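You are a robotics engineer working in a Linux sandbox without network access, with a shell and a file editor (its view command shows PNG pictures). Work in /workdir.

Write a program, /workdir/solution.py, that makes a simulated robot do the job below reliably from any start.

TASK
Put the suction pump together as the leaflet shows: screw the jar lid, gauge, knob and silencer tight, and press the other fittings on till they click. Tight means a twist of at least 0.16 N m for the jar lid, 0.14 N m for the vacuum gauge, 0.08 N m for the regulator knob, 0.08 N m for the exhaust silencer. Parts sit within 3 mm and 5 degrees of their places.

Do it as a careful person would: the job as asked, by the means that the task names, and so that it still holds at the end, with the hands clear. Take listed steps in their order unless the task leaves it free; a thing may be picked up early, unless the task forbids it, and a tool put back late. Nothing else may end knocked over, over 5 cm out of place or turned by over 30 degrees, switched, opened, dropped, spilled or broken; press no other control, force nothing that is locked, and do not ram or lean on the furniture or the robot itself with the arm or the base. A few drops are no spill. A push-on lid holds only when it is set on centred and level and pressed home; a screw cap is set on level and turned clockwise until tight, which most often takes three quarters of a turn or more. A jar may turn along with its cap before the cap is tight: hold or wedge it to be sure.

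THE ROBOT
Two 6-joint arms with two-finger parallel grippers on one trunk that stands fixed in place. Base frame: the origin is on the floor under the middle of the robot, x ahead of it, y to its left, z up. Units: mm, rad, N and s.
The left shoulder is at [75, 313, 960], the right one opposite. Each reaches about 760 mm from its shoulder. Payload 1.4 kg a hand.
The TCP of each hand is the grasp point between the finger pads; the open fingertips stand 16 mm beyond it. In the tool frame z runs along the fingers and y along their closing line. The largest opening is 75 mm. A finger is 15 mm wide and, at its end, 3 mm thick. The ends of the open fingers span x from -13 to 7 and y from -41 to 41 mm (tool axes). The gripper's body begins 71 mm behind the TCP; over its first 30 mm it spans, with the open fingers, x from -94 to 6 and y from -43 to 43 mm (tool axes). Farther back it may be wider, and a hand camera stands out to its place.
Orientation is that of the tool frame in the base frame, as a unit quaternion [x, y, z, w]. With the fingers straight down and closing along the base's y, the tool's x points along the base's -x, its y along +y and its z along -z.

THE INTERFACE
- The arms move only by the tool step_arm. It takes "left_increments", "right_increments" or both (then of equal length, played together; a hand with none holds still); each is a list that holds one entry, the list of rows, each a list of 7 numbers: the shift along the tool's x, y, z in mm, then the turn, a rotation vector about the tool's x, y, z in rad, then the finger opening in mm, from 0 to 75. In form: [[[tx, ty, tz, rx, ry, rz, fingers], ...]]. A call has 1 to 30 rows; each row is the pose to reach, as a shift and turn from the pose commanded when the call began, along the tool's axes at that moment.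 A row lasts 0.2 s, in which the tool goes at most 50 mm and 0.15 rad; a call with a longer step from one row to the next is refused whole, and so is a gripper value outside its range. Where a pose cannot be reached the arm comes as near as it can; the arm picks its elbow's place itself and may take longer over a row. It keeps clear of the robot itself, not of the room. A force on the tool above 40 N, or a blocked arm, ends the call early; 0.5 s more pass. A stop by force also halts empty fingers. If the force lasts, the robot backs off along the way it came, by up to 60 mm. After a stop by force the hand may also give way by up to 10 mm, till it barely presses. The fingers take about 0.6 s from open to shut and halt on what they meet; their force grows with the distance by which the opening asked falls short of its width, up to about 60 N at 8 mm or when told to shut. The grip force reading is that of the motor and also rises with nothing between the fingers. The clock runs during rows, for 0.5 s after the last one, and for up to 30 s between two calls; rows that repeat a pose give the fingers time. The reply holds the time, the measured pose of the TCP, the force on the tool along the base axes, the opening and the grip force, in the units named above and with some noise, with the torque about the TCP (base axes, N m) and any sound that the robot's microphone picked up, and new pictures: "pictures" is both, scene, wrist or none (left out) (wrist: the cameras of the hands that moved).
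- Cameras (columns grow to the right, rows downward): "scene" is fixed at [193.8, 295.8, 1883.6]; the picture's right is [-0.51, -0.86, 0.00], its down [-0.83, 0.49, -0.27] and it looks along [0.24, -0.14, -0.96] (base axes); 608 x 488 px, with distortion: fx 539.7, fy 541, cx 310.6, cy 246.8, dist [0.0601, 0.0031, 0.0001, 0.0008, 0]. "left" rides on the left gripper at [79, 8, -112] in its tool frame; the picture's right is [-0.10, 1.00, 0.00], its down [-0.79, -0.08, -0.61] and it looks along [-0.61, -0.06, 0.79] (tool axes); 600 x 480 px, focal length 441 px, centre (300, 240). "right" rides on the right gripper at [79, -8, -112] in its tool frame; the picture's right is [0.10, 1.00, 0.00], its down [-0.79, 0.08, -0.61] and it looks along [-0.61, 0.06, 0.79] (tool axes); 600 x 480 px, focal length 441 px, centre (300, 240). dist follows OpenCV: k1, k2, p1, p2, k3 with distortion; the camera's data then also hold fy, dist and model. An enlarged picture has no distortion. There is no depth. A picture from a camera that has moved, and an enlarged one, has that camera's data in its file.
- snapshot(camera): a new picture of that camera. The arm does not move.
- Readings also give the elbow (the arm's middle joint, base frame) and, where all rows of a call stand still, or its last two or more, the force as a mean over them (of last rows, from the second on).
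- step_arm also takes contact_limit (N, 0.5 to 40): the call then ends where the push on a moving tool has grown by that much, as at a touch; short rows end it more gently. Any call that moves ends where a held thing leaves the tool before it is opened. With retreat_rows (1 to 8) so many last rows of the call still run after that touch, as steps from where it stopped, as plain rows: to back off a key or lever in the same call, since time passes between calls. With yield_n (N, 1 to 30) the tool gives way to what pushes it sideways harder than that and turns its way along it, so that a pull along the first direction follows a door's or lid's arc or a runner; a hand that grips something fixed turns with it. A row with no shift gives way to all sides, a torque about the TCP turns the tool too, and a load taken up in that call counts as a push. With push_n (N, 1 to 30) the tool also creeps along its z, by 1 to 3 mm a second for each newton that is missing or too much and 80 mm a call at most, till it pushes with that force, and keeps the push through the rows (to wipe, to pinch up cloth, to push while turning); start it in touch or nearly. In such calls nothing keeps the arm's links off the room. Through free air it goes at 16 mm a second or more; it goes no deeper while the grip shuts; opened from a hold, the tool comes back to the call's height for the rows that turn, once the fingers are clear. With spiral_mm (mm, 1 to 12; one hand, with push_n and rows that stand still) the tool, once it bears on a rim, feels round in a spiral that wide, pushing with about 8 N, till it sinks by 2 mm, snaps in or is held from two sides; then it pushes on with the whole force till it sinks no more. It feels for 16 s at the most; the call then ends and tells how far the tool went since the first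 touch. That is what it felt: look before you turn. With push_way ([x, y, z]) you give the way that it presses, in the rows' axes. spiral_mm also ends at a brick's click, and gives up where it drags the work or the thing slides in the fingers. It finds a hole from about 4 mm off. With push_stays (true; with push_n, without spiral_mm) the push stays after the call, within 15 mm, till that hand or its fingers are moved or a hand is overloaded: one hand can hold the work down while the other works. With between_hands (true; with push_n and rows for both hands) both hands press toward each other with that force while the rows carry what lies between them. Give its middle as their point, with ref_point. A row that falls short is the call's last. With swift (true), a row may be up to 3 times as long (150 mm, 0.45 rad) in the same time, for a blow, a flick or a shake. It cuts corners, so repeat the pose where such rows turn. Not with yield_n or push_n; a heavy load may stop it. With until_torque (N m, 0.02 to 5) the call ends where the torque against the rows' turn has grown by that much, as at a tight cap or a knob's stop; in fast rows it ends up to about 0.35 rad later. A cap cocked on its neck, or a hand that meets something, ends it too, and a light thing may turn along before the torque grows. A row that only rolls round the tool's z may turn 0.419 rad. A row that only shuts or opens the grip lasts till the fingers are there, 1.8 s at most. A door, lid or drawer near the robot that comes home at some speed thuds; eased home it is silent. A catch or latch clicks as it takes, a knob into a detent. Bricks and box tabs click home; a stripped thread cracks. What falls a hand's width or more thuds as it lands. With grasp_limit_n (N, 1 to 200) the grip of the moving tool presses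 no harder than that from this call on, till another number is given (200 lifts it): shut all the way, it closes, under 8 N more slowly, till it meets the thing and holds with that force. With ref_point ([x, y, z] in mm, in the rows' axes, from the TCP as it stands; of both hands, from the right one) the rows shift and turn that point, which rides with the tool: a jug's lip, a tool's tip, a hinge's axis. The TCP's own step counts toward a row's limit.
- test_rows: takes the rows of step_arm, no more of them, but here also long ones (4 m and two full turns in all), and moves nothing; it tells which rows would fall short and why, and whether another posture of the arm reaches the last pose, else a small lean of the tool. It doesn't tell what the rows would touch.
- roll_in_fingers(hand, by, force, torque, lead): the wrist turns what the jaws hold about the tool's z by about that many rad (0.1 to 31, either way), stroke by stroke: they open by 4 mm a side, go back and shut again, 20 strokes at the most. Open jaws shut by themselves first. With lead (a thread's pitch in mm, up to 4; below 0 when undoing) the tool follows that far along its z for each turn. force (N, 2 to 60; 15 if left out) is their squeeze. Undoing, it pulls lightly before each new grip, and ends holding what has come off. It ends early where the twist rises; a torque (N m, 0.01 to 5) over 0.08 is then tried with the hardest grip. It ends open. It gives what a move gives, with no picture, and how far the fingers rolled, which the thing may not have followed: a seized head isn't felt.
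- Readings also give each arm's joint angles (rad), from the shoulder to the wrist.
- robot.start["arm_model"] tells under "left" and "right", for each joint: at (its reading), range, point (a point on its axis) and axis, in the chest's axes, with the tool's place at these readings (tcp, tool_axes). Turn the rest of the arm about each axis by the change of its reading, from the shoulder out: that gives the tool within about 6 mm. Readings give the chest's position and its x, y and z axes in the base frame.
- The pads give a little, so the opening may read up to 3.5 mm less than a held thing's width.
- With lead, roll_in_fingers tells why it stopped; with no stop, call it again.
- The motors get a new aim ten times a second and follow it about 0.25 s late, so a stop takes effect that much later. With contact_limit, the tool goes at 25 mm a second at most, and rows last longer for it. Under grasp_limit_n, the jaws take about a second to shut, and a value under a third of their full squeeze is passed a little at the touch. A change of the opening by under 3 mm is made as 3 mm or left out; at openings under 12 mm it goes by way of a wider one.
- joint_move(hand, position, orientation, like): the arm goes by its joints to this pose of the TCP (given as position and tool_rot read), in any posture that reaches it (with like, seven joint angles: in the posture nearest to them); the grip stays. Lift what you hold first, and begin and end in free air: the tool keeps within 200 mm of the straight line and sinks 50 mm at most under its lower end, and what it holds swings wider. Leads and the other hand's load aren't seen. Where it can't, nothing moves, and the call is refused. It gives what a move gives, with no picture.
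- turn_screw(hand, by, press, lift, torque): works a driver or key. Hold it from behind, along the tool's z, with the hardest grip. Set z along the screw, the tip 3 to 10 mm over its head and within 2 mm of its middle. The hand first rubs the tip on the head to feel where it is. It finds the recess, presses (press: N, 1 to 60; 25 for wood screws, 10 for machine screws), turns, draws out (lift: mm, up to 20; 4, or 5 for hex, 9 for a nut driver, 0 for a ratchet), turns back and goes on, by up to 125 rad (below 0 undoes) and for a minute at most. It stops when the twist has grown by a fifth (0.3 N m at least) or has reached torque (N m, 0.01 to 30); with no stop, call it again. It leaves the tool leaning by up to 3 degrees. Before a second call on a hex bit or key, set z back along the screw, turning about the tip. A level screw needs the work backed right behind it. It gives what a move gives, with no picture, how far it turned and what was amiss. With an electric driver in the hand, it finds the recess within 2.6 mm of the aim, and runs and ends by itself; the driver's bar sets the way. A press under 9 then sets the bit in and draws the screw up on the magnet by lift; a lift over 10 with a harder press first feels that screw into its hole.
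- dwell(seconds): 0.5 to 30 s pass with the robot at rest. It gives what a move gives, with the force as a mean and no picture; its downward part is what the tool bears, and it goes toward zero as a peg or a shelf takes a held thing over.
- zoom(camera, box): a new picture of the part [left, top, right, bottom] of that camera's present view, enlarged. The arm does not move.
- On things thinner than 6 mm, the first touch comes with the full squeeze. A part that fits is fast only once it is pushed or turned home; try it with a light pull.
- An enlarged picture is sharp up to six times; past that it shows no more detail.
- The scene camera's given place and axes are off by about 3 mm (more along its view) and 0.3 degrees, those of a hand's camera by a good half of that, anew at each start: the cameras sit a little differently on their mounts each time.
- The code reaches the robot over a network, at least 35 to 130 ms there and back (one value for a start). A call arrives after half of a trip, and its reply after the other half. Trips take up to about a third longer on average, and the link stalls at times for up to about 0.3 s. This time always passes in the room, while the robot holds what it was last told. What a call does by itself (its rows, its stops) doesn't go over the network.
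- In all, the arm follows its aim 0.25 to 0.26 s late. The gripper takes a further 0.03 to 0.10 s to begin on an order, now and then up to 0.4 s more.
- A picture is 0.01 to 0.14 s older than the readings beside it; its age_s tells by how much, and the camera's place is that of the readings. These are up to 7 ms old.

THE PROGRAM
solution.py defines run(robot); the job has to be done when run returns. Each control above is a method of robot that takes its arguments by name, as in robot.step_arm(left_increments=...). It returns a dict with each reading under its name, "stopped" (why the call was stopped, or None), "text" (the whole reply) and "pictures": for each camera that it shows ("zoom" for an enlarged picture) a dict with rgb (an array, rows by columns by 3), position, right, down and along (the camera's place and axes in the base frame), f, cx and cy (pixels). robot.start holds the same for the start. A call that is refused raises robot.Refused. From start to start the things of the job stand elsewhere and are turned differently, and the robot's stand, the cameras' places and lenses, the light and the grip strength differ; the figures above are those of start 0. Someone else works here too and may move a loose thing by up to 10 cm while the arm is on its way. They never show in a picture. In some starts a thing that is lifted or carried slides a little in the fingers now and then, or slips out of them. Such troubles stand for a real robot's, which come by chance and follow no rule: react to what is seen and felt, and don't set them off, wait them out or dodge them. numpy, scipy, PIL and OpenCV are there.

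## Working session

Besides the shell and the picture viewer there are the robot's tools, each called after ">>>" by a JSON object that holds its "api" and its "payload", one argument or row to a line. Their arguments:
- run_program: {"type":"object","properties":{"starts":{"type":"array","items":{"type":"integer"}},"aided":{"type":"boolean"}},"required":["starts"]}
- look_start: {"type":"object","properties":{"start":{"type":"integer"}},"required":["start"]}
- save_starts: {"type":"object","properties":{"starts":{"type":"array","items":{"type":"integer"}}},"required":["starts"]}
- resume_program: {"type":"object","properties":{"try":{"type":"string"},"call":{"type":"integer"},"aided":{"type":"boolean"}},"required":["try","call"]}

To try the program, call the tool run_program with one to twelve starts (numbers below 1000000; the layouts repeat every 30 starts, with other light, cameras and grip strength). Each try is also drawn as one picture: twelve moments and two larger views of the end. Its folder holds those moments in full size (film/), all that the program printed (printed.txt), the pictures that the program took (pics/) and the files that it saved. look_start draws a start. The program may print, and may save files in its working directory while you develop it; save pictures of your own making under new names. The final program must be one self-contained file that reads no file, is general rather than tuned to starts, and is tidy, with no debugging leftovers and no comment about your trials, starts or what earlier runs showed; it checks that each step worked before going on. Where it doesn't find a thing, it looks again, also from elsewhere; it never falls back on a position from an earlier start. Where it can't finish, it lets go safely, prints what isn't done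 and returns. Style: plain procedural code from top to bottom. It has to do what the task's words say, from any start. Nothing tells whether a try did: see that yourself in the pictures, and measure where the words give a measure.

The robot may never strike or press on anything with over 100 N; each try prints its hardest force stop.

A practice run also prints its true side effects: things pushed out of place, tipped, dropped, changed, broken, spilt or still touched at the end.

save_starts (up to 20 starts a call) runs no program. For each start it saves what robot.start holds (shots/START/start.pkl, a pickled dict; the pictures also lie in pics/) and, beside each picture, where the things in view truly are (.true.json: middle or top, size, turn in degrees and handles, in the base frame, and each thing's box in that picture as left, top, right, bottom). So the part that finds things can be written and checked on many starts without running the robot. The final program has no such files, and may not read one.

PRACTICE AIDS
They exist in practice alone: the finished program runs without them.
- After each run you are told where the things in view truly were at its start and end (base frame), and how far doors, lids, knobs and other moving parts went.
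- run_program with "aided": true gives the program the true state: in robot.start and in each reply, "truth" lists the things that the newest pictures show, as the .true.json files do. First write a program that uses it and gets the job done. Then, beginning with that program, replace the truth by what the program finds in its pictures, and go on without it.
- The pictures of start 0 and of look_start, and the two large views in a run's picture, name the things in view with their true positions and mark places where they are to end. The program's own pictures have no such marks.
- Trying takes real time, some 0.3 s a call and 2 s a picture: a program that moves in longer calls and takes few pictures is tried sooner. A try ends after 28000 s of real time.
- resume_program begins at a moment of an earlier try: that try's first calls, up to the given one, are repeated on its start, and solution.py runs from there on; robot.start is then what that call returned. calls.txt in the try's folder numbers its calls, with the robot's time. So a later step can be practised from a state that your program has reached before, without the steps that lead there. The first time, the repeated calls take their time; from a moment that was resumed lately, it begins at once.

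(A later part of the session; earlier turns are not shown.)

```bash
cd /workdir; cat src/g_hands.py src/h_main.py
```

```text
# ---------------------------------------------------------------- looking closely

IN_HAND = (1, 0.3, 1, 0.006, 0.02, 0.006)
SLID = (8, 0.5, 8, 0.03, 0.3, 0.03)
OFFERED = (5, 5, 5, 0.02, 0.02, 0.02)
SEATED = (1, 1, 3, 0.02, 0.02, 0.05)
TURNING = FIXED[:5] + (0.1,)


def anchors():
    """The things whose places are sure, with how far each may still be off."""
    fitted = {name: TURNING if name == "lid" else FIXED for name in world["fitted"]}
    return {**dict.fromkeys(LANDMARKS, SETTLED), **fitted}


def refit(name, view, spread, wider):
    """Fits a thing to a view near where it was, or farther off if that is clearly better. Returns how well it fits."""
    was = pose_of(name)
    near = best_of(name, [was], [view], spread, MEDIUM)
    kept = dict(world["things"][name])
    far = best_of(name, [was], [view], wider, WIDE)
    if far < near + 0.1:
        world["things"][name] = kept
    return max(near, far)


def look(hand):
    """Takes a picture, and corrects by it the pose of the arm and of what it holds."""
    view = snap(hand)
    if held_by(hand):
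        refit(held_by(hand), view, IN_HAND, SLID)
    support = fit([view], anchors())
    shares, counts = np.array([support[name] for name in ["pump"] + world["fitted"]]).T
    if counts.sum() > 100 and shares @ counts < 0.18 * counts.sum():
        world["lost"]["pump"] = middle_of("pump")
        raise Setback("the pump has moved")
    arms[hand]["error"] = view["error"]
    return view


def look_round(place):
    """Pictures of a place from several sides, by the hand that is busy or else the nearer one."""
    hand, views = min(HANDS, key=lambda each: 0 if held_by(each) else length(shoulder(each) - place)), []
    clear_away(OTHER[hand])
    for _ in range(4):
        look_from_elsewhere(hand, np.r_[place[:2], floor_height(place) + 30], views, None if held_by(hand) else 75, 260)
    return views


def settle(views, moved):
    """Fits the views to the pump and the trays, after finding anew any of these that isn't where it was."""
    for name, (share, count) in fit(copies(views), dict.fromkeys(LANDMARKS, FIXED)).items():
        if name == moved or (count > 100 and share < 0.7 * KINDS[name]["proof"]):
            near = [T for T in guesses(name, views)[:3] if length(difference(T, pose_of(name)) * (1, 1, 1, 0, 0, 100)) < 150]
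            best_of(name, [pose_of(name)] + near, views, STANDING, WIDEST)
    fit(views, anchors())


def search(name):
    """Looks for a thing round the place where it was last, and then all over the table."""
    place = world["lost"].pop(name, None)
    world["unseen top"] = TABLE_Z + 100
    try:
        views = [] if place is None else look_round(place)
        settle(views, name)
        if name == "pump" or (views and find(name, views, fallen=True)):
            return
        for hand in HANDS:
            clear_away(OTHER[hand])
            views += scan(hand)
        settle(views, name)
        find(name, views, fallen=True)
    finally:
        world["unseen top"] = TABLE_Z - 60


# ---------------------------------------------------------------- fine moves

LANDING = np.array([0.002, 0.004, 0.004, 0.003, 0.003, 0.003])


def trim(hand, goal, point, weights):
    """Brings the tool nearer to a goal pose with as few joints as will do, while friction holds the others."""
    arm, offset, stuck = arms[hand], pose(None, apply(inverse(goal), point)), np.zeros(6)
    weights = np.array(weights)
    for _ in range(4):
        here, before = tool_pose(arm), arm["q"]
        miss = weights * difference(goal @ offset, here @ offset)
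        effects = weights[:, None] * jacobian(hand, true_joints(hand), offset[:3, 3])
        options = [(miss @ miss - 0.6, None)]
        for count in (1, 2, 3, 4):
            for joints in map(list, combinations(range(6), count)):
                step = np.zeros(6)
                step[joints] = np.linalg.lstsq(effects[:, joints], miss, rcond=None)[0]
                options.append((((effects @ step - miss) ** 2).sum() + ((effects * LANDING)[:, joints] ** 2).sum() / 2, step))
        step = min(options, key=lambda option: option[0])[1]
        if step is None:
            return
        lead = np.sign(step) * (1 + 0.25 * np.maximum(stuck * np.sign(step), 0))
        drive(hand, [holding(hand, before + step, lead)] * 2)
        stuck += np.sign(step) * (np.abs(arm["q"] - before) < 0.4 * np.abs(step))


def bear(hand, force):
    """Makes the arm, where it is, push down with a force."""
    arm = arms[hand]
    arm["push"] = -force * UP
    goal = holding(hand, arm["q"])
    drive(hand, np.vstack([np.linspace(arm["command"], goal, 4)[1:], goal]))


def clear_away(hand):
    if length(true_joints(hand) - PARKED) > 0.3:
        travel(hand, PARKED, rest=0)


# ---------------------------------------------------------------- taking and letting go


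def roomy_opening(T, name, width, slack):
    """The widest useful opening at which the fingers keep clear of other things."""
    openings = np.minimum(width + np.linspace(slack, 10, 4), 75)
    balls = np.array([carried(T, hand_balls(opening)) for opening in openings])
    gaps = clearance(balls + (0, 0, 9, 0), [name], 5) + clearance(balls, [name], 0)
    return float(openings[np.argmax(gaps + openings / 12)])


def approach(hand, name, index):
    """Brings the open hand to just short of a grasp, and looks."""
    goal, place = pose_of(name) @ grasps_of(name)[index], JOBS[name]["holds"][index[0]]
    slack = 14 if parent_of(name) in HANDS else place["slack"]
    travel(hand, joints_at(hand, backed(goal)), roomy_opening(goal, name, place["width"], slack))
    return look(hand)


def take(hand, name, index):
    """Closes a hand, which has approached a part, on it; a little farther back if the fingers catch more than that."""
    arm, grasp, place = arms[hand], grasps_of(name)[index], JOBS[name]["holds"][index[0]]
    goal, wide = pose_of(name) @ grasp, arm["grip"]
    goal = backed(goal, np.clip(-0.5 - clearance(carried(goal, hand_balls(wide)), [name]), 0, SHALLOWER))
    glide(hand, [backed(goal, 30), goal])
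    if length(difference(goal, tool_pose(arm))[:3]) > 12:
        raise Setback("something is in the hand's way")
    for back in (0, 2, 4):
        if back:
            set_grip(hand, wide)
        trim(hand, backed(goal, back), apply(goal, PAD), (0.6, 0.6, 1.2 if name == "ball" else 0.6, 20, 20, 20))
        held = inverse(tool_pose(arm)) @ pose_of(name)
        set_grip(hand, 0, JOBS[name]["squeeze"])
        if arm["opening"] < place["width"] + 2.4:
            break
    if not -5 < arm["opening"] - place["width"] < 2.4:
        raise Setback(f"the fingers closed to {arm['opening']:.0f} mm, which isn't its width")
    centre = apply(held, place["frame"][:3, 3])
    squared = pose(swing(held[:3, :3] @ grasp[:3, 1], np.array([0, 1.0, 0])), centre * (1, 0, 1))
    put(name, squared @ shifted(held, -centre), hand)
    arm["hold"] = place


def withdraw(hand):
    """Backs the hand off, or lifts it if it holds something, as far as it gains room by that."""
    T = tool_pose(arms[hand])
    ways = np.array([shifted(T, way * UP) if held_by(hand) else backed(T, way) for way in (60, 50, 40, 30, 15)])
    ways = ways[joint_room(hand, joints_at(hand, ways)) > -0.02]
    if len(ways):
        glide(hand, [ways[np.rint(arm_clearance(hand, joints_at(hand, ways)) / 4).argmax()]], 16, rest=2)


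def let_go(hand, name, slack=20):
    set_grip(hand, roomy_opening(tool_pose(arms[hand]), name, arms[hand]["opening"] + 2, slack))
    withdraw(hand)


def pick(name):
    hand, index, world["change"] = choose_grasp(name)
    clear_away(OTHER[hand])
    view = approach(hand, name, index)
    was = middle_of(name)
    if best_of(name, [pose_of(name)], [view], RESTING, WIDE[1:]) < 0.7 * KINDS[name]["proof"]:
        lose(name)
        raise Setback("it isn't where it was")
    if length(middle_of(name) - was) > 8:
        raise Setback("it has shifted")
    take(hand, name, index)
    glide(hand, [shifted(tool_pose(arms[hand]), 45 * UP)], rest=0)


def hand_over(hand, name, index, T):
    """Holds a part out at pose T, where the other hand takes it with a grasp."""
    travel(hand, joints_at(hand, T @ grasp_on(name)))
    look(hand)
    view = approach(OTHER[hand], name, index)
    held = dict(world["things"][name])
    best_of(name, [pose_of(name)], [view], OFFERED, WIDE)
    try:
        take(OTHER[hand], name, index)
    except Setback:
        world["things"][name] = held
        raise
    let_go(hand, name, 10)


def set_down(hand, name, T):
    """Sets a held part down at pose T."""
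    travel(hand, joints_at(hand, shifted(T, 35 * UP) @ grasp_on(name)))
    look(hand)
    goal = T @ grasp_on(name)
    glide(hand, [shifted(goal, 8 * UP)], rest=0)
    glide(hand, [shifted(goal, -2 * UP)], 4)
    put(name, resting_pose(name, T[:3, :3], middle_of(name)))
    let_go(hand, name)


def change_grasp(hand, name):
    """Passes a part that can't be fitted as it is held to the other hand, or stands it where it can be taken anew."""
    seats = {each: seat_costs(each, name) for each in HANDS}
    for way in sorted(CHANGES, key=lambda way: way != world["change"]):
        plan = plan_change(way, hand, name, grasp_on(name), arms[hand]["hold"]["width"], seats)
        if plan:
            world["change"] = None
            index, T = plan
            return set_down(hand, name, T) if index is None else hand_over(hand, name, index, T)
    lay_aside(hand, name)


def lay_aside(hand, name):
    """Lays a held part on a free place."""
    grasp = grasp_on(name)
    T = plan_setting_down(hand, name, grasp, arms[hand]["opening"], ways_to_rest(name, grasp)[0])
    if T is None:
        raise Setback("there is no free place for it")
    set_down(hand, name, T)


def tow_pump():
    """Pulls the pump a little nearer by one of its sockets or studs, and finds it anew."""
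    hand, index, way = plan_towing()
    clear_away(OTHER[hand])
    approach(hand, "pump", index)
    T = pose_of("pump")
    take(hand, "pump", index)
    put("pump", T)
    world["lost"]["pump"] = middle_of("pump")
    begun, hinges, _ = chain(hand, true_joints(hand))
    arms[hand]["push"] = 20 * unit(hinges[3] - begun[:3, 3])
    glide(hand, [shifted(tool_pose(arms[hand]), 1.15 * way)], 3)
    bear(hand, 0)
    put("pump", shifted(T, (forward(hand, true_joints(hand)) - begun)[:3, 3] * (1, 1, 0)))
    let_go(hand, "pump")
    search("pump")


# ---------------------------------------------------------------- putting on

# The growth of torque (N m) that means tight, and the squeeze times width (N mm) that makes the pads slip at about twice that.
TIGHT, TWIST = 0.3, 1250


def tool_over(name, seat, height):
    return shifted(seat_poses(name)[seat], height * UP) @ grasp_on(name)


def offset_of(name):
    """Where a part is in relation to its seat."""
    return pose_of(name)[:3, 3] - seat_poses(name)[0][:3, 3]


def lead_in(hand, name, seat, aside):
    """Holds a part just over its seat, looks, and lets it down gently. Returns whether it went in."""
    entry, rest = JOBS[name]["entry"], JOBS[name]["rest"]
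    glide(hand, [tool_over(name, seat, entry + 16), tool_over(name, seat, entry + 5)], rest=2)
    look(hand)
    keyed = KINDS[name]["period"] and JOBS[name]["way"] != "screw"
    trim(hand, shifted(tool_over(name, seat, entry + 5), aside), pose_of(name)[:3, 3], (1.3, 1.3, 0.2, 35, 35, 50 if keyed else 1))
    if entry > rest + 20:
        glide(hand, [shifted(tool_over(name, seat, entry - 16), aside)], 4)
        if offset_of(name)[2] > entry - 4:
            return False
    glide(hand, [shifted(tool_over(name, seat, rest - 4), aside)], 7 if entry > rest + 20 else 4)
    return length(offset_of(name)[:2]) < 4 and offset_of(name)[2] < max(entry + 1, rest + 2)


def press_home(hand, name):
    """Pushes a part down; one that clicks harder and harder until it does. Returns whether it went home."""
    clicks = JOBS[name]["way"] == "press"
    if clicks:
        set_grip(hand, 0)
    world["heard"] = ""
    for force in (7, 14, 20, 25, 30, 34, 38) if clicks else (7, 12):
        bear(hand, force)
        if "snap" in world["heard"] or not 0.5 * force - 5 < arms[hand]["force"][2] < 33:
            break
    bear(hand, 0)
    return "snap" in world["heard"] if clicks else abs(offset_of(name)[2]) < 4


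def turn(hand, name, T, angles, pace, rest=0, **options):
    """Takes the tool round a part's seat, through angles counted clockwise from pose T. Returns whether torque stopped it."""
    centre = pose(None, seat_poses(name)[0][:3, 3])
    poses = centre @ pose(rot_z(-angles)) @ inverse(centre) @ T
    return drive(hand, commands_along(hand, joints_at(hand, poses), pace, rest), **options)


def start_thread(hand, name, seat):
    """Turns a part on to its thread under a light push. Returns whether it then withstands a light pull."""
    arm, T = arms[hand], shifted(tool_over(name, seat, 0), offset_of(name))
    costs = pose_costs(hand, shifted(seat_poses(name), UP) @ grasp_on(name), arm["opening"] - 2, [name])
    arm["push"] = -4 * UP
    turn(hand, name, T, np.linspace(0.05, STEP * np.clip(stroke_lengths(costs)[seat], 1, 3), 8), 25, until_torque=TIGHT)
    arm["push"] = 0 * UP
    if JOBS[name]["on"] == "pump":
        T = tool_pose(arm)
        glide(hand, [shifted(T, 9 * UP)], 5)
        if tool_pose(arm)[2, 3] - T[2, 3] > 5:
            return False
    bear(hand, 0)
    return True


def put_on(hand, name, seat):
    """Brings a held part to its seat, presses it home or starts its thread, and lets it go."""
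    work = JOBS[name]
    travel(hand, joints_at(hand, tool_over(name, seat, work["entry"] + 22)))
    look(hand)
    for attempt in range(6):
        aside = rot_z(2.4 * attempt) @ (0.9 * np.sqrt(max(attempt - 1, 0)), 0, 0)
        if not lead_in(hand, name, seat, aside):
            continue
        if work["way"] == "lay" or (start_thread(hand, name, seat) if work["way"] == "screw" else press_home(hand, name)):
            put(name, shifted(seat_poses(name)[seat], -46 * UP if name == "ball" else 0))
            pass_to(name, work["on"])
            return let_go(hand, name)
    raise Setback("it doesn't go in")


def tighten(name):
    """Screws a started part down stroke by stroke, until two strokes running end at the torque of a tight thread."""
    hand, index, angle = plan_strokes(name)
    arm, width = arms[hand], JOBS[name]["holds"][0]["width"]
    clear_away(OTHER[hand])
    approach(hand, name, index)
    T, wide, stops = shifted(pose_of(name), 2.5 * UP) @ grasps_of(name)[index], min(width + 18, 75), 0
    glide(hand, [backed(T, 30), T])
    for _ in range(int(9 * 2 * np.pi / angle)):
        set_grip(hand, 0, TWIST / width)
        if abs(arm["opening"] - width) > 5:
            lose(name)
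            raise Setback("it has come off its thread")
        stopped = turn(hand, name, T, np.linspace(0.05, angle, 30), 25 if stops else 42, until_torque=TIGHT)
        stops = stops + 1 if stopped else 0
        if stops == 2:
            let_go(hand, name)
            return hand
        set_grip(hand, wide)
        reached = angle / 2 - wrapped(heading(tool_pose(arm) @ inverse(T)) + angle / 2)
        turn(hand, name, T, np.linspace(reached, 0, 30), 70, rest=1, swift=True)
    raise Setback("it doesn't get tight")

# ---------------------------------------------------------------- the job


def check_ball(hand):
    """Looks down the cage for the ball."""
    mouth = seat_poses("ball")[0][:3, 3]
    goal = viewpoint(hand, mouth, (180, 280), lambda q, sight: sight[:, 2] + 0.01 * np.linalg.norm(q - arms[hand]["q"], axis=1))
    if goal is None:
        raise Setback("the cage can't be looked into")
    travel(hand, goal)
    view = look(hand)
    uv = project(view, apply(inverse(camera_pose(view)), mouth + np.vstack([circle(r, 16) for r in (3, 6, 8)])))
    return (sample(colour_features(view["image"])[..., 0], uv) > 0.25).mean() > 0.08


def check_seat(hand, name):
    """Looks at a part that has just been put on. Returns whether it sits as it should."""
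    view, on = look(hand), JOBS[name]["on"]
    seat = shifted(pose_of(name), -offset_of(name))
    if name == "lid":
        best_of(name, seat_poses(name), [view], TURNING, NARROW)
        seat = pose_of(name)
    share = best_of(name, [seat], [view], SEATED, MEDIUM)
    seen, offset = pose_of(name), offset_of(name)
    put(name, inverse(pose_of(on)) @ seat, on)
    print("   seat", name, round(share, 2), offset.round(1), np.degrees(tilt(seen)).round(1))
    return share > 0.2


def finish(name, hand):
    """Tightens a part that is on its seat if it is screwed, and checks it."""
    if JOBS[name]["way"] == "screw":
        hand = tighten(name)
    if not (check_ball(hand) if name == "ball" else check_seat(hand, name)):
        lose(name)
        raise Setback("it isn't on its seat")
    world["fitted"].append(name)


def recover():
    """Brings both hands back into free air after a setback."""
    for hand in sorted(HANDS, key=lambda each: held_by(each) is not None):
        arm, name = arms[hand], held_by(hand)
        if arm["push"].any():
            bear(hand, 0)
        if name and arm["opening"] < arm["hold"]["width"] - 7:
            lose(name)
        if not held_by(hand) and arm["grip"] < arm["opening"] - 3:
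            set_grip(hand, min(arm["opening"] + 14, 75))
        if arm_clearance(hand, true_joints(hand)) < 12:
            withdraw(hand)


def advance(name):
    """Takes a part one step further: finds it, picks it up, changes the grasp on it, puts it on or finishes it."""
    holder = parent_of(name)
    if "pump" in world["lost"]:
        search("pump")
    elif name not in world["things"]:
        search(name)
    elif holder is None:
        pick(name)
    elif holder in HANDS:
        clear_away(OTHER[holder])
        seat = None if world["change"] else best_seat(holder, name)
        if seat is None:
            change_grasp(holder, name)
        else:
            put_on(holder, name, seat)
    else:
        finish(name, min(HANDS, key=lambda hand: length(pose_of(hand)[:3, 3] - middle_of(name))))


def attempt(what, step, *arguments):
    """Runs a step, and tells of a setback in it. Returns whether there was none."""
    try:
        step(*arguments)
    except (Setback, world["robot"].Refused) as setback:
        print(f"{what}: {setback}")
        return False
    return True


def assemble(name):
    searches = 0
    for _ in range(20):
        searches = 0 if name in world["things"] else searches + 1
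        if name in world["fitted"] or searches > 2:
            return
        if not attempt(name, advance, name):
            attempt("backing off", recover)
    if parent_of(name) in HANDS:
        attempt(name, lay_aside, parent_of(name), name)


def run(robot):
    begin(robot)
    if attempt("looking round", survey) or attempt("looking round again", survey):
        for _ in range(3):
            if all_seats_in_reach():
                break
            if not attempt("pump", tow_pump):
                attempt("backing off", recover)
                attempt("pump", search, "pump")
        for name in PARTS:
            if JOBS[name]["on"] in ["pump"] + world["fitted"]:
                assemble(name)
    for hand in HANDS:
        attempt("parking", clear_away, hand)
    missing = [name for name in PARTS if name not in world["fitted"]]
    print("Not fitted: " + ", ".join(missing) if missing else "The pump is assembled.")
```

```bash
cd /workdir; cat dev/h.py dev/wrap.py dev/s.py dev/lk.py dev/ed.py
```

```text
"""dev harness: exec all src files into the caller's namespace"""
import glob,pickle,sys,time,os
for _f in sorted(glob.glob('/workdir/src/*.py')): exec(compile(open(_f).read(),_f,'exec'))
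np.set_printoptions(precision=2,suppress=True,linewidth=200)
from PIL import Image
LONG={'pump':'pump unit','jar':'collection jar','cage':'float cage','ball':'float ball','gasket':'jar gasket','holster':'wand holster','wand':'suction wand','lid':'jar lid','elbow':'patient elbow','filter':'bacteria filter','pipe':'link pipe','gauge':'vacuum gauge','knob':'regulator knob','silencer':'exhaust silencer','handle':'carrying handle','jar tray':'jar tray','fittings tray':'fittings tray','leaflet':'suction pump leaflet'}
CN='BARE TEAL CREAM DARK BLUE BRASS WHITE GREY GLASS RED ORANGE YELLOW GREEN PURPLE SKY BRONZE STEEL BLACK PAPER'.split()
def hcat(ims):
    h=max(i.shape[0] for i in ims)
    return np.hstack([np.pad(i,((0,h-i.shape[0]),(0,3),(0,0))) for i in ims])
def vcat(ims):
    h=max(i.shape[1] for i in ims)
    return np.vstack([np.pad(i,((0,3),(0,h-i.shape[1]),(0,0))) for i in ims])
def grid(ims,cols): return vcat([hcat(ims[i:i+cols]) for i in range(0,len(ims),cols)])
def show(im,name='/workdir/v/a.png'): Image.fromarray(im).save(name)
def drawn(view,names=None,scale=1,box=None,fingers=False,spacing=3):
    im=np.clip(255*(np.maximum(view['image'],0)/170)**0.75,0,255).astype(np.uint8)
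    o=np.zeros(2)
    if box is not None:
        cx,cy,r=box;o=np.rint([cx-r,cy-r]);r=int(r)
        im=cv2.warpAffine(im,np.array([[1,0,-o[0]],[0,1,-o[1]]],float),(2*r,2*r))
    im=cv2.resize(im,None,fx=scale,fy=scale,interpolation=cv2.INTER_CUBIC)
    C=inverse(camera_pose(view))
    ls=[outline(view,SHAPES[n],C@pose_of(n,view),solids_in(view,[n]),spacing) for n in (world['things'] if names is None else names) if n in world['things']]
    if fingers: ls.append(outline(view,view['fingers'],inverse(mount(view['hand'])),[],4,False))
    for l in ls:
        for u in ((l['uv']-o+0.5)*scale).astype(int):
            if 0<=u[0]<im.shape[1]-1 and 0<=u[1]<im.shape[0]-1:
                im[u[1],u[0]]=(255,0,255)
                if scale>1.9: im[u[1]:u[1]+2,u[0]:u[0]+2]=(255,0,255)
    return im
def crop(view,name,size=300,names=None,pad=1.15):
    P=apply(inverse(camera_pose(view))@pose_of(name,view),SHAPES[name]['middle']);u=project(view,P);r=int(np.clip(pad*SHAPES[name]['radius']*view['f']/max(P[2],30),25,300))
    return drawn(view,[name] if names is None else names,size/2/r,(u[0],u[1],r))
def truth_pose(t,name):
    R=rot_z(np.radians(t['yaw']));p=np.array(t['centre'])-R@SHAPES[name]['middle'];p[2]=t['foot_top_z'][0]
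    return pose(R,p)
def blank():
    world.clear();world['things']={};world['wall']=900
    for h in HANDS: arms[h]=dict(hand=h,calibration=np.zeros(len(CALIBRATION_SPREAD)),gain=np.ones(3,np.float32),error=np.zeros(6),lag=np.zeros(6),levers=np.zeros(6),q=np.array([-.7,-.15,1.9,1.4,1.57,0]),opening=75)
def load009(st):
    truth,out=pickle.load(open(f'/workdir/runs/009_start{st}/z.pkl','rb'))
    blank();views=[]
    for h,T,r in out:
        q=np.delete(r[h+'_joint angles'],2);a=arms[h]
        a['lag']=np.clip(a['lag']+(q-a['q'])/.003,-1,1);a['q']=q;a['levers']=weight_levers(h,q);a['opening']=r[h+'_opening']
        views.append(make_view(h,r['pictures'][h]))
    for h in HANDS: balance_colours(h,[v for v in views if v['hand']==h])
    return truth,views
def load011(st):
    truth,out=pickle.load(open(f'/workdir/runs/011_start{st}/z.pkl','rb'))
    blank();views=[]
    for h,T,r,n,z in out:
        q=np.delete(r[h+'_joint angles'],2);a=arms[h]
        a['lag']=np.clip(a['lag']+(q-a['q'])/.003,-1,1);a['q']=q;a['levers']=weight_levers(h,q);a['opening']=r[h+'_opening']
        views.append(make_view(h,r['pictures'][h]));views[-1].update(target=n,zoom=z,opening=a['opening'],cam={k:v for k,v in r['pictures'][h].items() if k!='rgb'})
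    for h in HANDS: balance_colours(h,[v for v in views if v['hand']==h])
    return truth,views
def report(views):
    for h in HANDS:
        c=arms[h]['calibration'];k=np.array([1,1,1,1e3,1e3,1e3])
        print('   ',(c[OFFSET]*1e3).round(),(c[PLAY]*1e3).round(1),(c[MOUNT]*k).round(1),(c[ROOT]*k).round()[:5],(c[SAG][1:5]*1e3).round(),'err',(np.std([v['error'] for v in views if v['hand']==h],0)*1e3).round(1))
def zoomed(v):
    z=v['zoom'];s=z['f']/v['f'];c=np.array([z['cx'],z['cy']])-.5;h,w=z['rgb'].shape[:2]
    M=np.array([[s,0,c[0]-s*v['c'][0]],[0,s,c[1]-s*v['c'][1]]])
    return {**v,'f':z['f'],'c':c,'error':v['error'].copy(),'image':cv2.GaussianBlur(z['rgb'].astype(np.float32),(0,0),0.7)*arms[v['hand']]['gain'],'clear':cv2.warpAffine(v['clear'].astype(np.uint8),M,(w,h))>0}

def loadcal(st,tag='cal'):
    truth,views=load011(st) if st in (0,2,6,10) else load009(st)
    w,a,errs=pickle.load(open(f'/workdir/dev/{tag}{st}.pkl','rb'));world.update(w);arms.update(a)
    for v,e in zip(views,errs): v['error']=e
    return truth,views
def savecal(st,views,tag='cal'): pickle.dump((world,arms,[v['error'] for v in views]),open(f'/workdir/dev/{tag}{st}.pkl','wb'))
STARTS=(0,2,6,10,1,3,4,5,7,8,9,11,13,15,18)
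ORDER=('ball','gasket','lid','knob','wand','silencer','elbow','pipe','jar','holster','cage','filter','gauge','handle')
def versus(truth,n):
    t=truth[LONG[n]];tray='jar tray' if t['centre'][1]>100 else 'fittings tray';G=truth_pose(truth[tray],tray)@inverse(pose_of(tray))
    T=G@pose_of(n);d=apply(T,SHAPES[n]['middle'])-t['centre']
    return d,np.degrees(tilt(T))-t.get('tilt',0),np.degrees(wrapped(heading(T)-np.radians(t['yaw']),KINDS[n]['period'])) if KINDS[n]['period'] else 0
def loadraw(st):
    f=sorted(glob.glob(f'/workdir/runs/01[45]_start{st}/z.pkl')+glob.glob(f'/workdir/data/scan{st}.pkl'))[-1]
    truth,raw=pickle.load(open(f,'rb'));blank();views=[];world.update({'unseen top':900,'random':np.random.default_rng(0),'heard':''})
    for h,a,p in raw:
        arms[h].update(a);arms[h]['opening']=float(a['opening']);views.append(make_view(h,p))
    for h in HANDS: balance_colours(h,[v for v in views if v['hand']==h]);arms[h].update(q=PARKED.copy(),grip=75)
    return truth,views
RAWS=(0,1,2,3,4,7,8,9,11,13)
def loadworld(st,tag):
    truth,views=loadraw(st)
    w,a,errs=pickle.load(open(f'/workdir/dev/{tag}{st}.pkl','rb'));world.update(w);arms.update(a)
    for v,e in zip(views,errs): v['error']=e
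    return truth,views
"""dev wrapper: exec after h.py. Proxy logs all calls; checkpoints; diagnostics."""
import json,copy,traceback
class Proxy:
    def __init__(s,robot): s.r=robot;s.start=robot.start;s.Refused=robot.Refused;s.n=0;s.log={};s.t=robot.start.get('t',0);s.real=0;s.last=robot.start;s.truth={t['name']:t for t in robot.start.get('truth',[])};s.fresh=set()
    def __getattr__(s,name):
        def call(**kw):
            t0=time.time();s.n+=1
            r=getattr(s.r,name)(**kw);s.real+=time.time()-t0;s.t=r.get('t',s.t)
            if 'truth' in r: s.fresh={t['name'] for t in r['truth']}
            for t in r.get('truth',[]): s.truth[t['name']]=t
            s.log[s.n]=(name,kw,{k:v for k,v in r.items() if k!='pictures'})
            if name!='snapshot':
                s.last=r
                x=[l[:110] for l in r['text'].splitlines() if 'torque grew' not in l and not l.startswith(('left_','right_','chest','t:','stops so far','left joints','right joints'))]
                if x: say('TEXT',*x)
            return r
        return call
def say(*a): print('%4.0f #%d'%(world['robot'].t,world['robot'].n),*a,flush=True)
def state(): return copy.deepcopy(({k:v for k,v in world.items() if k not in('robot','views')},arms))
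def checkpoint():
    R=world['robot'];pickle.dump((state(),R.n,R.truth),open(f'cp_{R.n}.pkl','wb'))
def restore(robot,path):
    (w,a),n,truth=pickle.load(open(path,'rb'));world.update(w);arms.update(a);world.setdefault('wall',pose_of('jar tray')[1,3]+290);world['robot']=robot;robot.n=n;robot.truth={**truth,**robot.truth}
LOOKS={};MOVES=[];NOW=[None]
def off_truth(n):
    tr=world['robot'].truth
    if n is None or LONG[n] not in world['robot'].fresh or n not in world['things']: return ''
    ref=min(LANDMARKS,key=lambda l:length(middle_of(l)-middle_of(n)))
    if LONG[ref] not in tr: return ''
    t=tr[LONG[n]];G=truth_pose(tr[LONG[ref]],ref);G[2,3]=TABLE_Z;T=G@inverse(pose_of(ref))@pose_of(n)
    return 'd%s tilt %.0f/%s'%((apply(T,SHAPES[n]['middle'])-t['centre']).round().astype(int),np.degrees(tilt(T)),t.get('tilt'))
def wrap(name,after=None,before=None):
    f=globals()[name]
    def g(*a,**k):
        x=before(*a,**k) if before else None
        r=f(*a,**k)
        if after: after(r,x,*a,**k)
        return r
    globals()[name]=g
SUP={}
wrap('fit',lambda r,x,*a,**k:SUP.update(r))
def _looked(view,before,hand):
    n=world['robot'].n;m=held_by(hand)
    LOOKS[n]=({**view,'image':view['image'].astype(np.float16)},before,state(),NOW[0],copy.deepcopy(world['robot'].truth))
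    say('look',hand[0],'pump %.2f/%d'%SUP['pump'],*(['held %.2f/%d'%SUP[m]] if m else []),off_truth(NOW[0]),'e%d'%(1e3*np.abs(view['error']).max()))
wrap('look',_looked,lambda *a:state())
def _drove(r,x,hand,commands,*_,**o):
    a=arms[hand];MOVES.append(dict(n=world['robot'].n,hand=hand,q0=x[0],c0=x[1],q=a['q'].copy(),c=a['command'].copy(),push=a['push'].copy(),rows=len(commands),by=sys._getframe(2).f_code.co_name))
wrap('drive',_drove,lambda hand,*a,**k:(arms[hand]['q'].copy(),arms[hand]['command'].copy()))
def _miss(hand,goal,point,weights):
    o=pose(None,apply(inverse(goal),point));return difference(goal@o,tool_pose(arms[hand])@o)
wrap('trim',lambda r,x,*a:say('trim',x[0][:3].round(1),'->',_miss(*a)[:3].round(1),'%.1fdeg'%np.degrees(length(_miss(*a)[3:5])),world['robot'].n-x[1]),lambda *a:(_miss(*a),world['robot'].n))
COUNT={}
def _adv(name):
    COUNT[name]=COUNT.get(name,0)+1;COUNT.setdefault(name+'t',world['robot'].t);checkpoint()
    assert COUNT[name]<14 and world['robot'].t-COUNT[name+'t']<400,'abort'
    NOW[0]=name;say('==',name,parent_of(name) if name in world['things'] else 'MISSING')
wrap('advance',None,_adv)
_assemble=assemble
def assemble(name):
    try: _assemble(name)
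    except AssertionError:
        print('x: ABORTED')
        if parent_of(name) in HANDS: lay_aside(parent_of(name),name)
wrap('tow_pump',lambda r,x:say('TEXT towed',middle_of('pump').round(),world['robot'].truth.get('pump unit',{}).get('centre')),lambda:(checkpoint(),NOW.__setitem__(0,'pump')))
wrap('choose_grasp',lambda r,x,n:say('grasp',r[0],r[1][0],round(np.degrees(LEANS[r[1][1]])),r[1][2],r[2]))
wrap('plan_strokes',lambda r,x,n:say('strokes',r[0],round(np.degrees(LEANS[r[1][1]])),round(np.degrees(r[2]))))
wrap('take',lambda r,x,h,n,i:say('took',arms[h]['opening'],x),lambda h,n,i:'%.2f/%d '%SUP[n]+off_truth(n))
wrap('lead_in',lambda r,x,h,n,*a:say('lead_in',r,offset_of(n).round(1),'F',arms[h]['force'].round()))
wrap('bear',lambda r,x,h,f,*a:say('bear',f,offset_of(NOW[0]).round(1) if held_by(h) else '','%.1fdeg'%np.degrees(tilt(pose_of(NOW[0]))) if held_by(h) else '','F',arms[h]['force'].round()))
wrap('turn',lambda r,x,h,n,T,an,*a,**k:k.get('swift') or say('turn',r,'%.0f/%.0f'%(np.degrees(-heading(tool_pose(arms[h])@inverse(T)))%360,np.degrees(an[-1])),'Mz',world['robot'].last[h+'_moment'][2],'grip',world['robot'].last[h+'_grip_force']))
def _surveyed(r,x):
    tr=world['robot'].truth
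    say('survey',[n for n in PARTS if n not in world['things']],[(n,np.r_[versus(tr,n)].round().tolist()) for n in PARTS if tr and n in world['things'] and LONG[n] in tr and (length(versus(tr,n)[0])>5 or abs(versus(tr,n)[1])>4 or abs(versus(tr,n)[2])>6)])
wrap('survey',_surveyed)
def _found(r,x,name,views,fallen=False):
    if fallen:
        R=world['robot'];pickle.dump((name,[{**v,'image':v['image'].astype(np.float16)} for v in views],x,R.truth),open(f'find_{R.n}.pkl','wb'))
        t=R.truth.get(LONG[name],{});say('found',r,len(views),off_truth(name),t.get('centre'),t.get('tilt'))
wrap('find',_found,lambda *a,**k:state())
def dropping(names):
    """practice only: open the fingers part of the way to the seat"""
    f=put_on;left=set(names);rng=np.random.default_rng(1)
    def g(hand,name,seat):
        if name not in left: return f(hand,name,seat)
        left.remove(name);a=true_joints(hand);way=np.array([a]+route(hand,joints_at(hand,tool_over(name,seat,JOBS[name]['entry']+22))))
        way=np.vstack([np.linspace(u,v,10) for u,v in zip(way,way[1:])]);way=way[1:2+int(rng.uniform(0.1,0.75)*len(way))]
        drive(hand,commands_along(hand,way,38,0));set_grip(hand,min(arms[hand]['opening']+25,75));lose(name);raise Setback('TEST DROP')
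    globals()['put_on']=g
def dump():
    pickle.dump(LOOKS,open('looks.pkl','wb'));pickle.dump((MOVES,world['robot'].log),open('log.pkl','wb'))
_run=run
def dev_run(robot,body=None):
    robot=Proxy(robot);sys.stdout=open('o.txt','w');t0=time.time()
    try: (body or _run)(robot)
    except Exception: print('\n'.join(l for l in traceback.format_exc().splitlines() if l.strip(' ~^') and '<string>' not in l)[-500:])
    say('end; real %.0f in calls %.0f'%(time.time()-t0,robot.real));dump();sys.stdout.flush()
def resume(path,names):
    def body(robot):
        restore(robot,glob.glob('/workdir/runs/%s*/cp_%s.pkl'%tuple(path.split(':')))[0])
        for name in names: assemble(name)
    return lambda robot:dev_run(robot,body)
run=dev_run
"""s.py RUN: one line per part"""
import sys,glob,re
for d in sorted(sum([glob.glob(f'/workdir/runs/{a}*/o.txt') for a in sys.argv[1:]],[])):
    print('##',d.split('/')[3],end='');cur=None;turns=0
    for l in open(d):
        l=l.rstrip();m=re.match(r' *(\d+) #(\d+) (\S+) ?(.*)',l)
        if not m:
            s=re.match(r'   seat \w+ (.*)',l)
            print(' seat',re.sub(r' +',' ',s[1]),end='') if s else print(' !'+l[:100].split(': ',1)[-1]+'!' if not l.startswith(('  ','Trace','Not','The')) else '\n'+l[:130],end='');continue
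        t,n,k,r=m.groups();w=r.split()
        if k=='turn':
            turns+=int(w[1].split('/')[0])%359
            if w[0]=='True': print(' T%d'%turns,end='')
        elif k=='==':
            if w[0]!=cur: cur=w[0];turns=0;print(f'\n{t}s #{n} {cur}:',end='')
            if w[1]=='MISSING': print(f' SEARCH#{n}',end='')
            if w[1] in('left','right'): print(f' {w[1][0].upper()}#{n}',end='')
        elif k=='grasp': print(' %s%s/%s%s'%(w[0][0],w[1],w[2],'' if w[4]=='None' else '('+' '.join(w[4:])+')'),end='')
        elif k=='lead_in': print(' in%.0f'%float(r.split('[')[1].split(']')[0].split()[2]) if w[0]=='True' else ' MISS'+re.sub(r' +',' ',r[r.index('['):r.index(']')+1]),end='')
        elif k=='bear' and int(w[0])>14: print(' %sN'%w[0],end='')
        elif k=='TEXT': print(' <%s>'%r[:60].replace('heard: ',''),end='')
        elif k=='found': print(' {%s}'%re.sub(r' +',' ',r).replace('.0',''),end='')
        elif k=='strokes': print(' st:%s/%s/%s'%(w[0][0],w[1],w[2]),end='')
        elif k in('survey','end;'): print('\n'+l if k=='end;' else l,end='')
    print()
"""lk.py RUN i j k: draw looks (call numbers); suffix c = crop round the current part"""
exec(open('/workdir/dev/h.py').read())
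L=pickle.load(open(glob.glob(f'/workdir/runs/{sys.argv[1]}*/looks.pkl')[0],'rb'));ims=[]
ids=sys.argv[2:]
for i in ids:
    v,b,(w,a),n,tr=L[int(i.rstrip('cr'))];world.clear();world.update(w);arms.update(a);v['image']=v['image'].astype(np.float32)
    ims.append(crop(v,n,400,list(w['things']),1.8) if i[-1]=='c' else crop(v,n,400,[],1.8) if i[-1]=='r' else drawn(v,scale=1 if len(ids)<3 else 0.7))
if os.path.exists('/workdir/v/a.png'): os.remove('/workdir/v/a.png')
show(grid(ims,3))
"""tiny edit helper: with F('d') as f: f.sub(a,b); f.fn('name',text)"""
import glob,re
class F:
    def __init__(s,k): s.p=glob.glob(f'/workdir/src/{k}_*.py')[0] if '/' not in k else k;s.s=open(s.p).read()
    def __enter__(s): return s
    def __exit__(s,t,*a):
        if t is None: open(s.p,'w').write(s.s)
    def sub(s,a,b,n=1):
        assert s.s.count(a)==n,(s.s.count(a),a);s.s=s.s.replace(a,b)
    def fn(s,name,text):
        m=re.search(r'^def %s\(.*?(?=\n\n\n|\n*\Z)'%name,s.s,re.S|re.M);assert m,name
        s.s=s.s[:m.start()]+text.strip('\n')+s.s[m.end():] if text else s.s[:m.start()]+s.s[m.end():].lstrip('\n')
```

```bash
cd /workdir
ls -la runs/0{27,28,29,30}_*/looks.pkl; python dev/s.py 030 | cut -c1-420; grep -h bear runs/032*/o.txt | tail -22
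```

```text
-rw-r--r-- 1 agent agent         5 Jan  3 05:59 runs/027_start7/looks.pkl
-rw-r--r-- 1 agent agent         5 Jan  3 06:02 runs/028_start7/looks.pkl
-rw-r--r-- 1 agent agent         5 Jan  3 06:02 runs/028_start8/looks.pkl
-rw-r--r-- 1 agent agent  45229832 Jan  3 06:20 runs/029_start7/looks.pkl
-rw-r--r-- 1 agent agent  84300525 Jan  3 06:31 runs/029_start8/looks.pkl
-rw-r--r-- 1 agent agent 197394389 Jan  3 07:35 runs/030_start0/looks.pkl
-rw-r--r-- 1 agent agent 185099045 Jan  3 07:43 runs/030_start3/looks.pkl
## 030_start0 161 #80 survey [] [('gasket', [3.0, 0.0, -8.0, 0.0, 0.0])]
161s #80 jar: l0/30 L#86 MISS[ 0.5 -4.2 32.4] in30 MISS[-0.7 -1.6 31.1] in8 MISS[10.4 -2.4 20. ] MISS[ 3.6 0.9 32.4] !it doesn't go in! L#140 MISS[10.1 -7.3 35.2] MISS[ 9. -5.8 31.8] MISS[10. -3.9 33.5] MISS[12.8 -1.5 34.7] MISS[ 8.1 -4.1 31.7] MISS[ 9.6 -3.1 31.2] !it doesn't go in! L#185 l0/55 !it isn't where it was! SEARCH#193 {True 4 d[0 0 0] tilt 90/90 [308, 103, 768] 90} l0/48 L#210 in2 seat 0.44 [-2. 0. 0.4] 1
408s #226 cage: l0/30 L#235 in-1 seat 0.53 [ 0.6 -0.5 -1.5] 0.0
445s #250 ball: l0/10 L#263 in3
483s #274 gasket: l0/10 L#279 in6 seat 0.59 [ 0.2 -0.1 -0.9] 0.3
511s #291 lid: l0/20 L#297 in4 st:l/20/150 T535 T540 seat 0.61 [1. 0.3 0.3] 0.4
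608s #335 silencer: r3/-70(hand over) R#342 L#352 in2 st:l/10/180 T725 T730 seat 0.6 [ 0.1 0.5 -0.5] 0.5
736s #392 knob: l0/40 L#398 in8 st:l/30/135 T2154 T2155 seat 0.4 [ 0.3 0.1 -0.3] 0.2
966s #486 gauge: l0/30 L#491 in3 st:l/30/135 T719 T721 seat 0.49 [-0. -0.4 1.1] 0.4
1078s #537 elbow: l2/-22 L#543 in10 <snap> 20N seat 0.66 [-2.2 -1.6 3.9] 2.0
1120s #560 filter: l0/20 L#566 in10 <snap> 20N seat 0.5 [ 0.2 -0.1 1.2] 1.7
1155s #579 holster: l0/40 L#587 in-1 seat 0.71 [-1.2 -1.2 -0.6] 0.5
1193s #599 pipe: r0/10(set down) R#606 l0/-33 L#620 in6 20N 25N 30N 34N 38N in0 20N 25N 30N 34N 38N in4 20N 25N 30N 34N in-0 20N 25N 30N 34N in1 20N 25N 30N 34N 38N in4 20N 25N 30N 34N !it doesn't go in! L#710 in3 20N 25N 30N 34N 38N in4 20N 25N 30N 34N in4 20N 25N 30N 34N in2 20N 25N 30N 34N 38N in3 20N 25N 30N 34N in12 20N <snap> 25N seat 0.6 [-0.2 0. 0.7] 0.9
1496s #797 wand: r0/30 R#804 in-1 seat 0.49 [ 0.5 0.6 -2. ] 0.7
1537s #820 handle: r3/40(hand over) !it isn't where it was! SEARCH#822 {True 4 d[ 0 -1 -1] tilt 3/3 [570, -99, 775] 3} r4/48(hand over) R#836 L#847 in5 20N <snap> 25N seat 0.52 [-4.8 0.4 -0.6] 4.6
The pump is assembled.
1624 #867 end; real 2738 in calls 2518
## 030_start3 163 #80 survey [] [] <towed [472. 178. 802.] [463.0, 179.0, 799.0]>
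215s #100 jar: l0/20 L#106 in-2 seat 0.44 [0.7 0.1 0.4] 0.5
254s #122 cage: l0/30 <stopped in row 6 (left hand): the held thing left the tool; > !the left arm was stopped in row 6 (left hand): the held thing left the tool; the commanded pos! SEARCH#133 {True 4 d[0 1 0] tilt 71/71 [707, 366, 759] 71} l1/110(hand over) L#150 R#160 in4 seat 0.63 [ 1.4 -0.1 -0.7] 1.5
355s #177 ball: l0/0 L#184 in-0
392s #195 gasket: l0/20 L#202 in4 seat 0.62 [ 1. -0.1 0.1] 0.3
419s #210 lid: l0/20 L#215 in6 st:l/30/150 T543 T551 seat 0.56 [1. 0.8 0.3] 0.5
509s #253 silencer: r0/-50 <stopped in row 6 (right hand): the held thing left the tool;> !the right arm was stopped in row 6 (right hand): the held thing left the tool; the command! SEARCH#262 {True 4 d[ 0 0 -1] tilt 90/90 [411, -67, 757] 90} r0/-50 R#278 in1 st:l/0/180 T728 T746 seat 0.67 [ 0.2 0.6 -1.1] 0.4
659s #318 knob: l0/30 L#323 in9 st:l/0/180 T2157 T2160 seat 0.58 [-0.2 -0.2 -0.3] 0.2
861s #396 gauge: r0/30 R#403 in3 st:l/10/180 T725 T729 seat 0.62 [-0.4 -0.5 1.4] 0.3
972s #446 elbow: l2/-22 L#454 in10 20N <snap> 25N seat 0.72 [0.4 0.1 2.6] 0.2
1014s #472 filter: l0/48 L#481 in9 <snap> 20N seat 0.63 [0.5 0.4 1.2] 1.6
1055s #498 holster: l0/40(set down) L#506 l1/30 L#518 l1/30 L#529 in2 seat 0.0 [0. 0. 0.] 0.0 !it isn't on its seat! SEARCH#545 {True 28 [586, 198, 803] 0} l1/30 !it isn't where it was! SEARCH#606 {True 28 [586, 198, 803] 0} l1/30 !it isn't where it was! SEARCH#667 {True 28 [586, 198, 803] 0} !ABORTED!
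1467s #725 pipe: r2/-110(hand over) R#734 L#743 in2 20N 25N 30N 34N 38N in1 20N 25N 30N 34N 38N in3 20N 25N 30N 34N 38N in2 20N 25N 30N 34N 38N in1 20N 25N 30N 34N 38N in4 20N 25N 30N 34N 38N !it doesn't go in! L#842 in5 20N 25N 30N 34N 38N in5 20N 25N 30N 34N 38N in4 20N 25N 30N 34N 38N in3 20N 25N 30N 34N 38N in1 20N 25N 30N 34N in3 20N 25N 30N 34N 38N !it doesn't go in! L#934 in2 20N 25N 30N 34N 38N in6 20N 25N 30
1917s #1023 handle: r3/75(hand over) R#1033 L#1042 in7 <snap> 20N seat 0.51 [ 0.5 -0.1 2.3] 0.2
Not fitted: holster, pipe, wand
2001 #1063 end; real 3215 in calls 2930
1271 #631 bear 7 [ 1.1  0.8 -1.1] 0.4deg F [-3. -1.  6.]
1272 #632 bear 0 [ 1.4 -0.1  0.2] 0.2deg F [-0. -0.  2.]
1296 #645 bear 7 [-0.8 -1.8 -2.2] 0.5deg F [ 0. -1.  4.]
1298 #646 bear 12 [-1.4 -2.6 -4.4] 0.5deg F [ 2.  2. 13.]
1299 #647 bear 16 [-2.3 -3.9 -6.3] 0.9deg F [ 2.  1. 17.]
1300 #648 bear 19 [-2.6 -4.4 -7.8] 1.0deg F [ 0.  0. 17.]
1302 #649 bear 22 [ -3.9  -5.7 -10.6] 1.4deg F [ 2.  1. 21.]
1303 #650 bear 24 [ -3.8  -6.  -11.6] 1.5deg F [ 0. -0. 23.]
1304 #651 bear 26 [ -4.8  -6.9 -16.6] 1.9deg F [ 3.  1. 26.]
1306 #652 bear 28 [ -5.3  -7.2 -19.2] 2.2deg F [ 0.  1. 26.]
1307 #653 bear 30 [ -5.2  -7.5 -19.9] 2.3deg F [ 1. -0. 28.]
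1312 #657 bear 0 [-0.2 -1.8 -0.7] 0.9deg F [-2. -2. -0.]
1328 #668 bear 7 [-2.3  1.2 -2.5] 0.1deg F [3. 2. 8.]
1329 #669 bear 12 [-3.8 -0.4 -5.2] 0.7deg F [-1.  0. 10.]
1330 #670 bear 16 [-4.3 -1.2 -6.9] 1.0deg F [-1. -0. 16.]
1332 #671 bear 19 [-4.8 -1.7 -8.6] 1.3deg F [-0.  0. 16.]
1333 #672 bear 22 [ -5.6  -3.  -11.9] 1.7deg F [ 1.  2. 21.]
1334 #673 bear 24 [ -6.   -3.4 -13.2] 1.9deg F [ 2.  2. 23.]
1336 #674 bear 26 [ -6.7  -4.4 -19.3] 2.6deg F [ 1.  2. 24.]
1341 #678 bear 0 [-1.7  0.9 -1.5] 0.5deg F [-3. -3. -0.]
```

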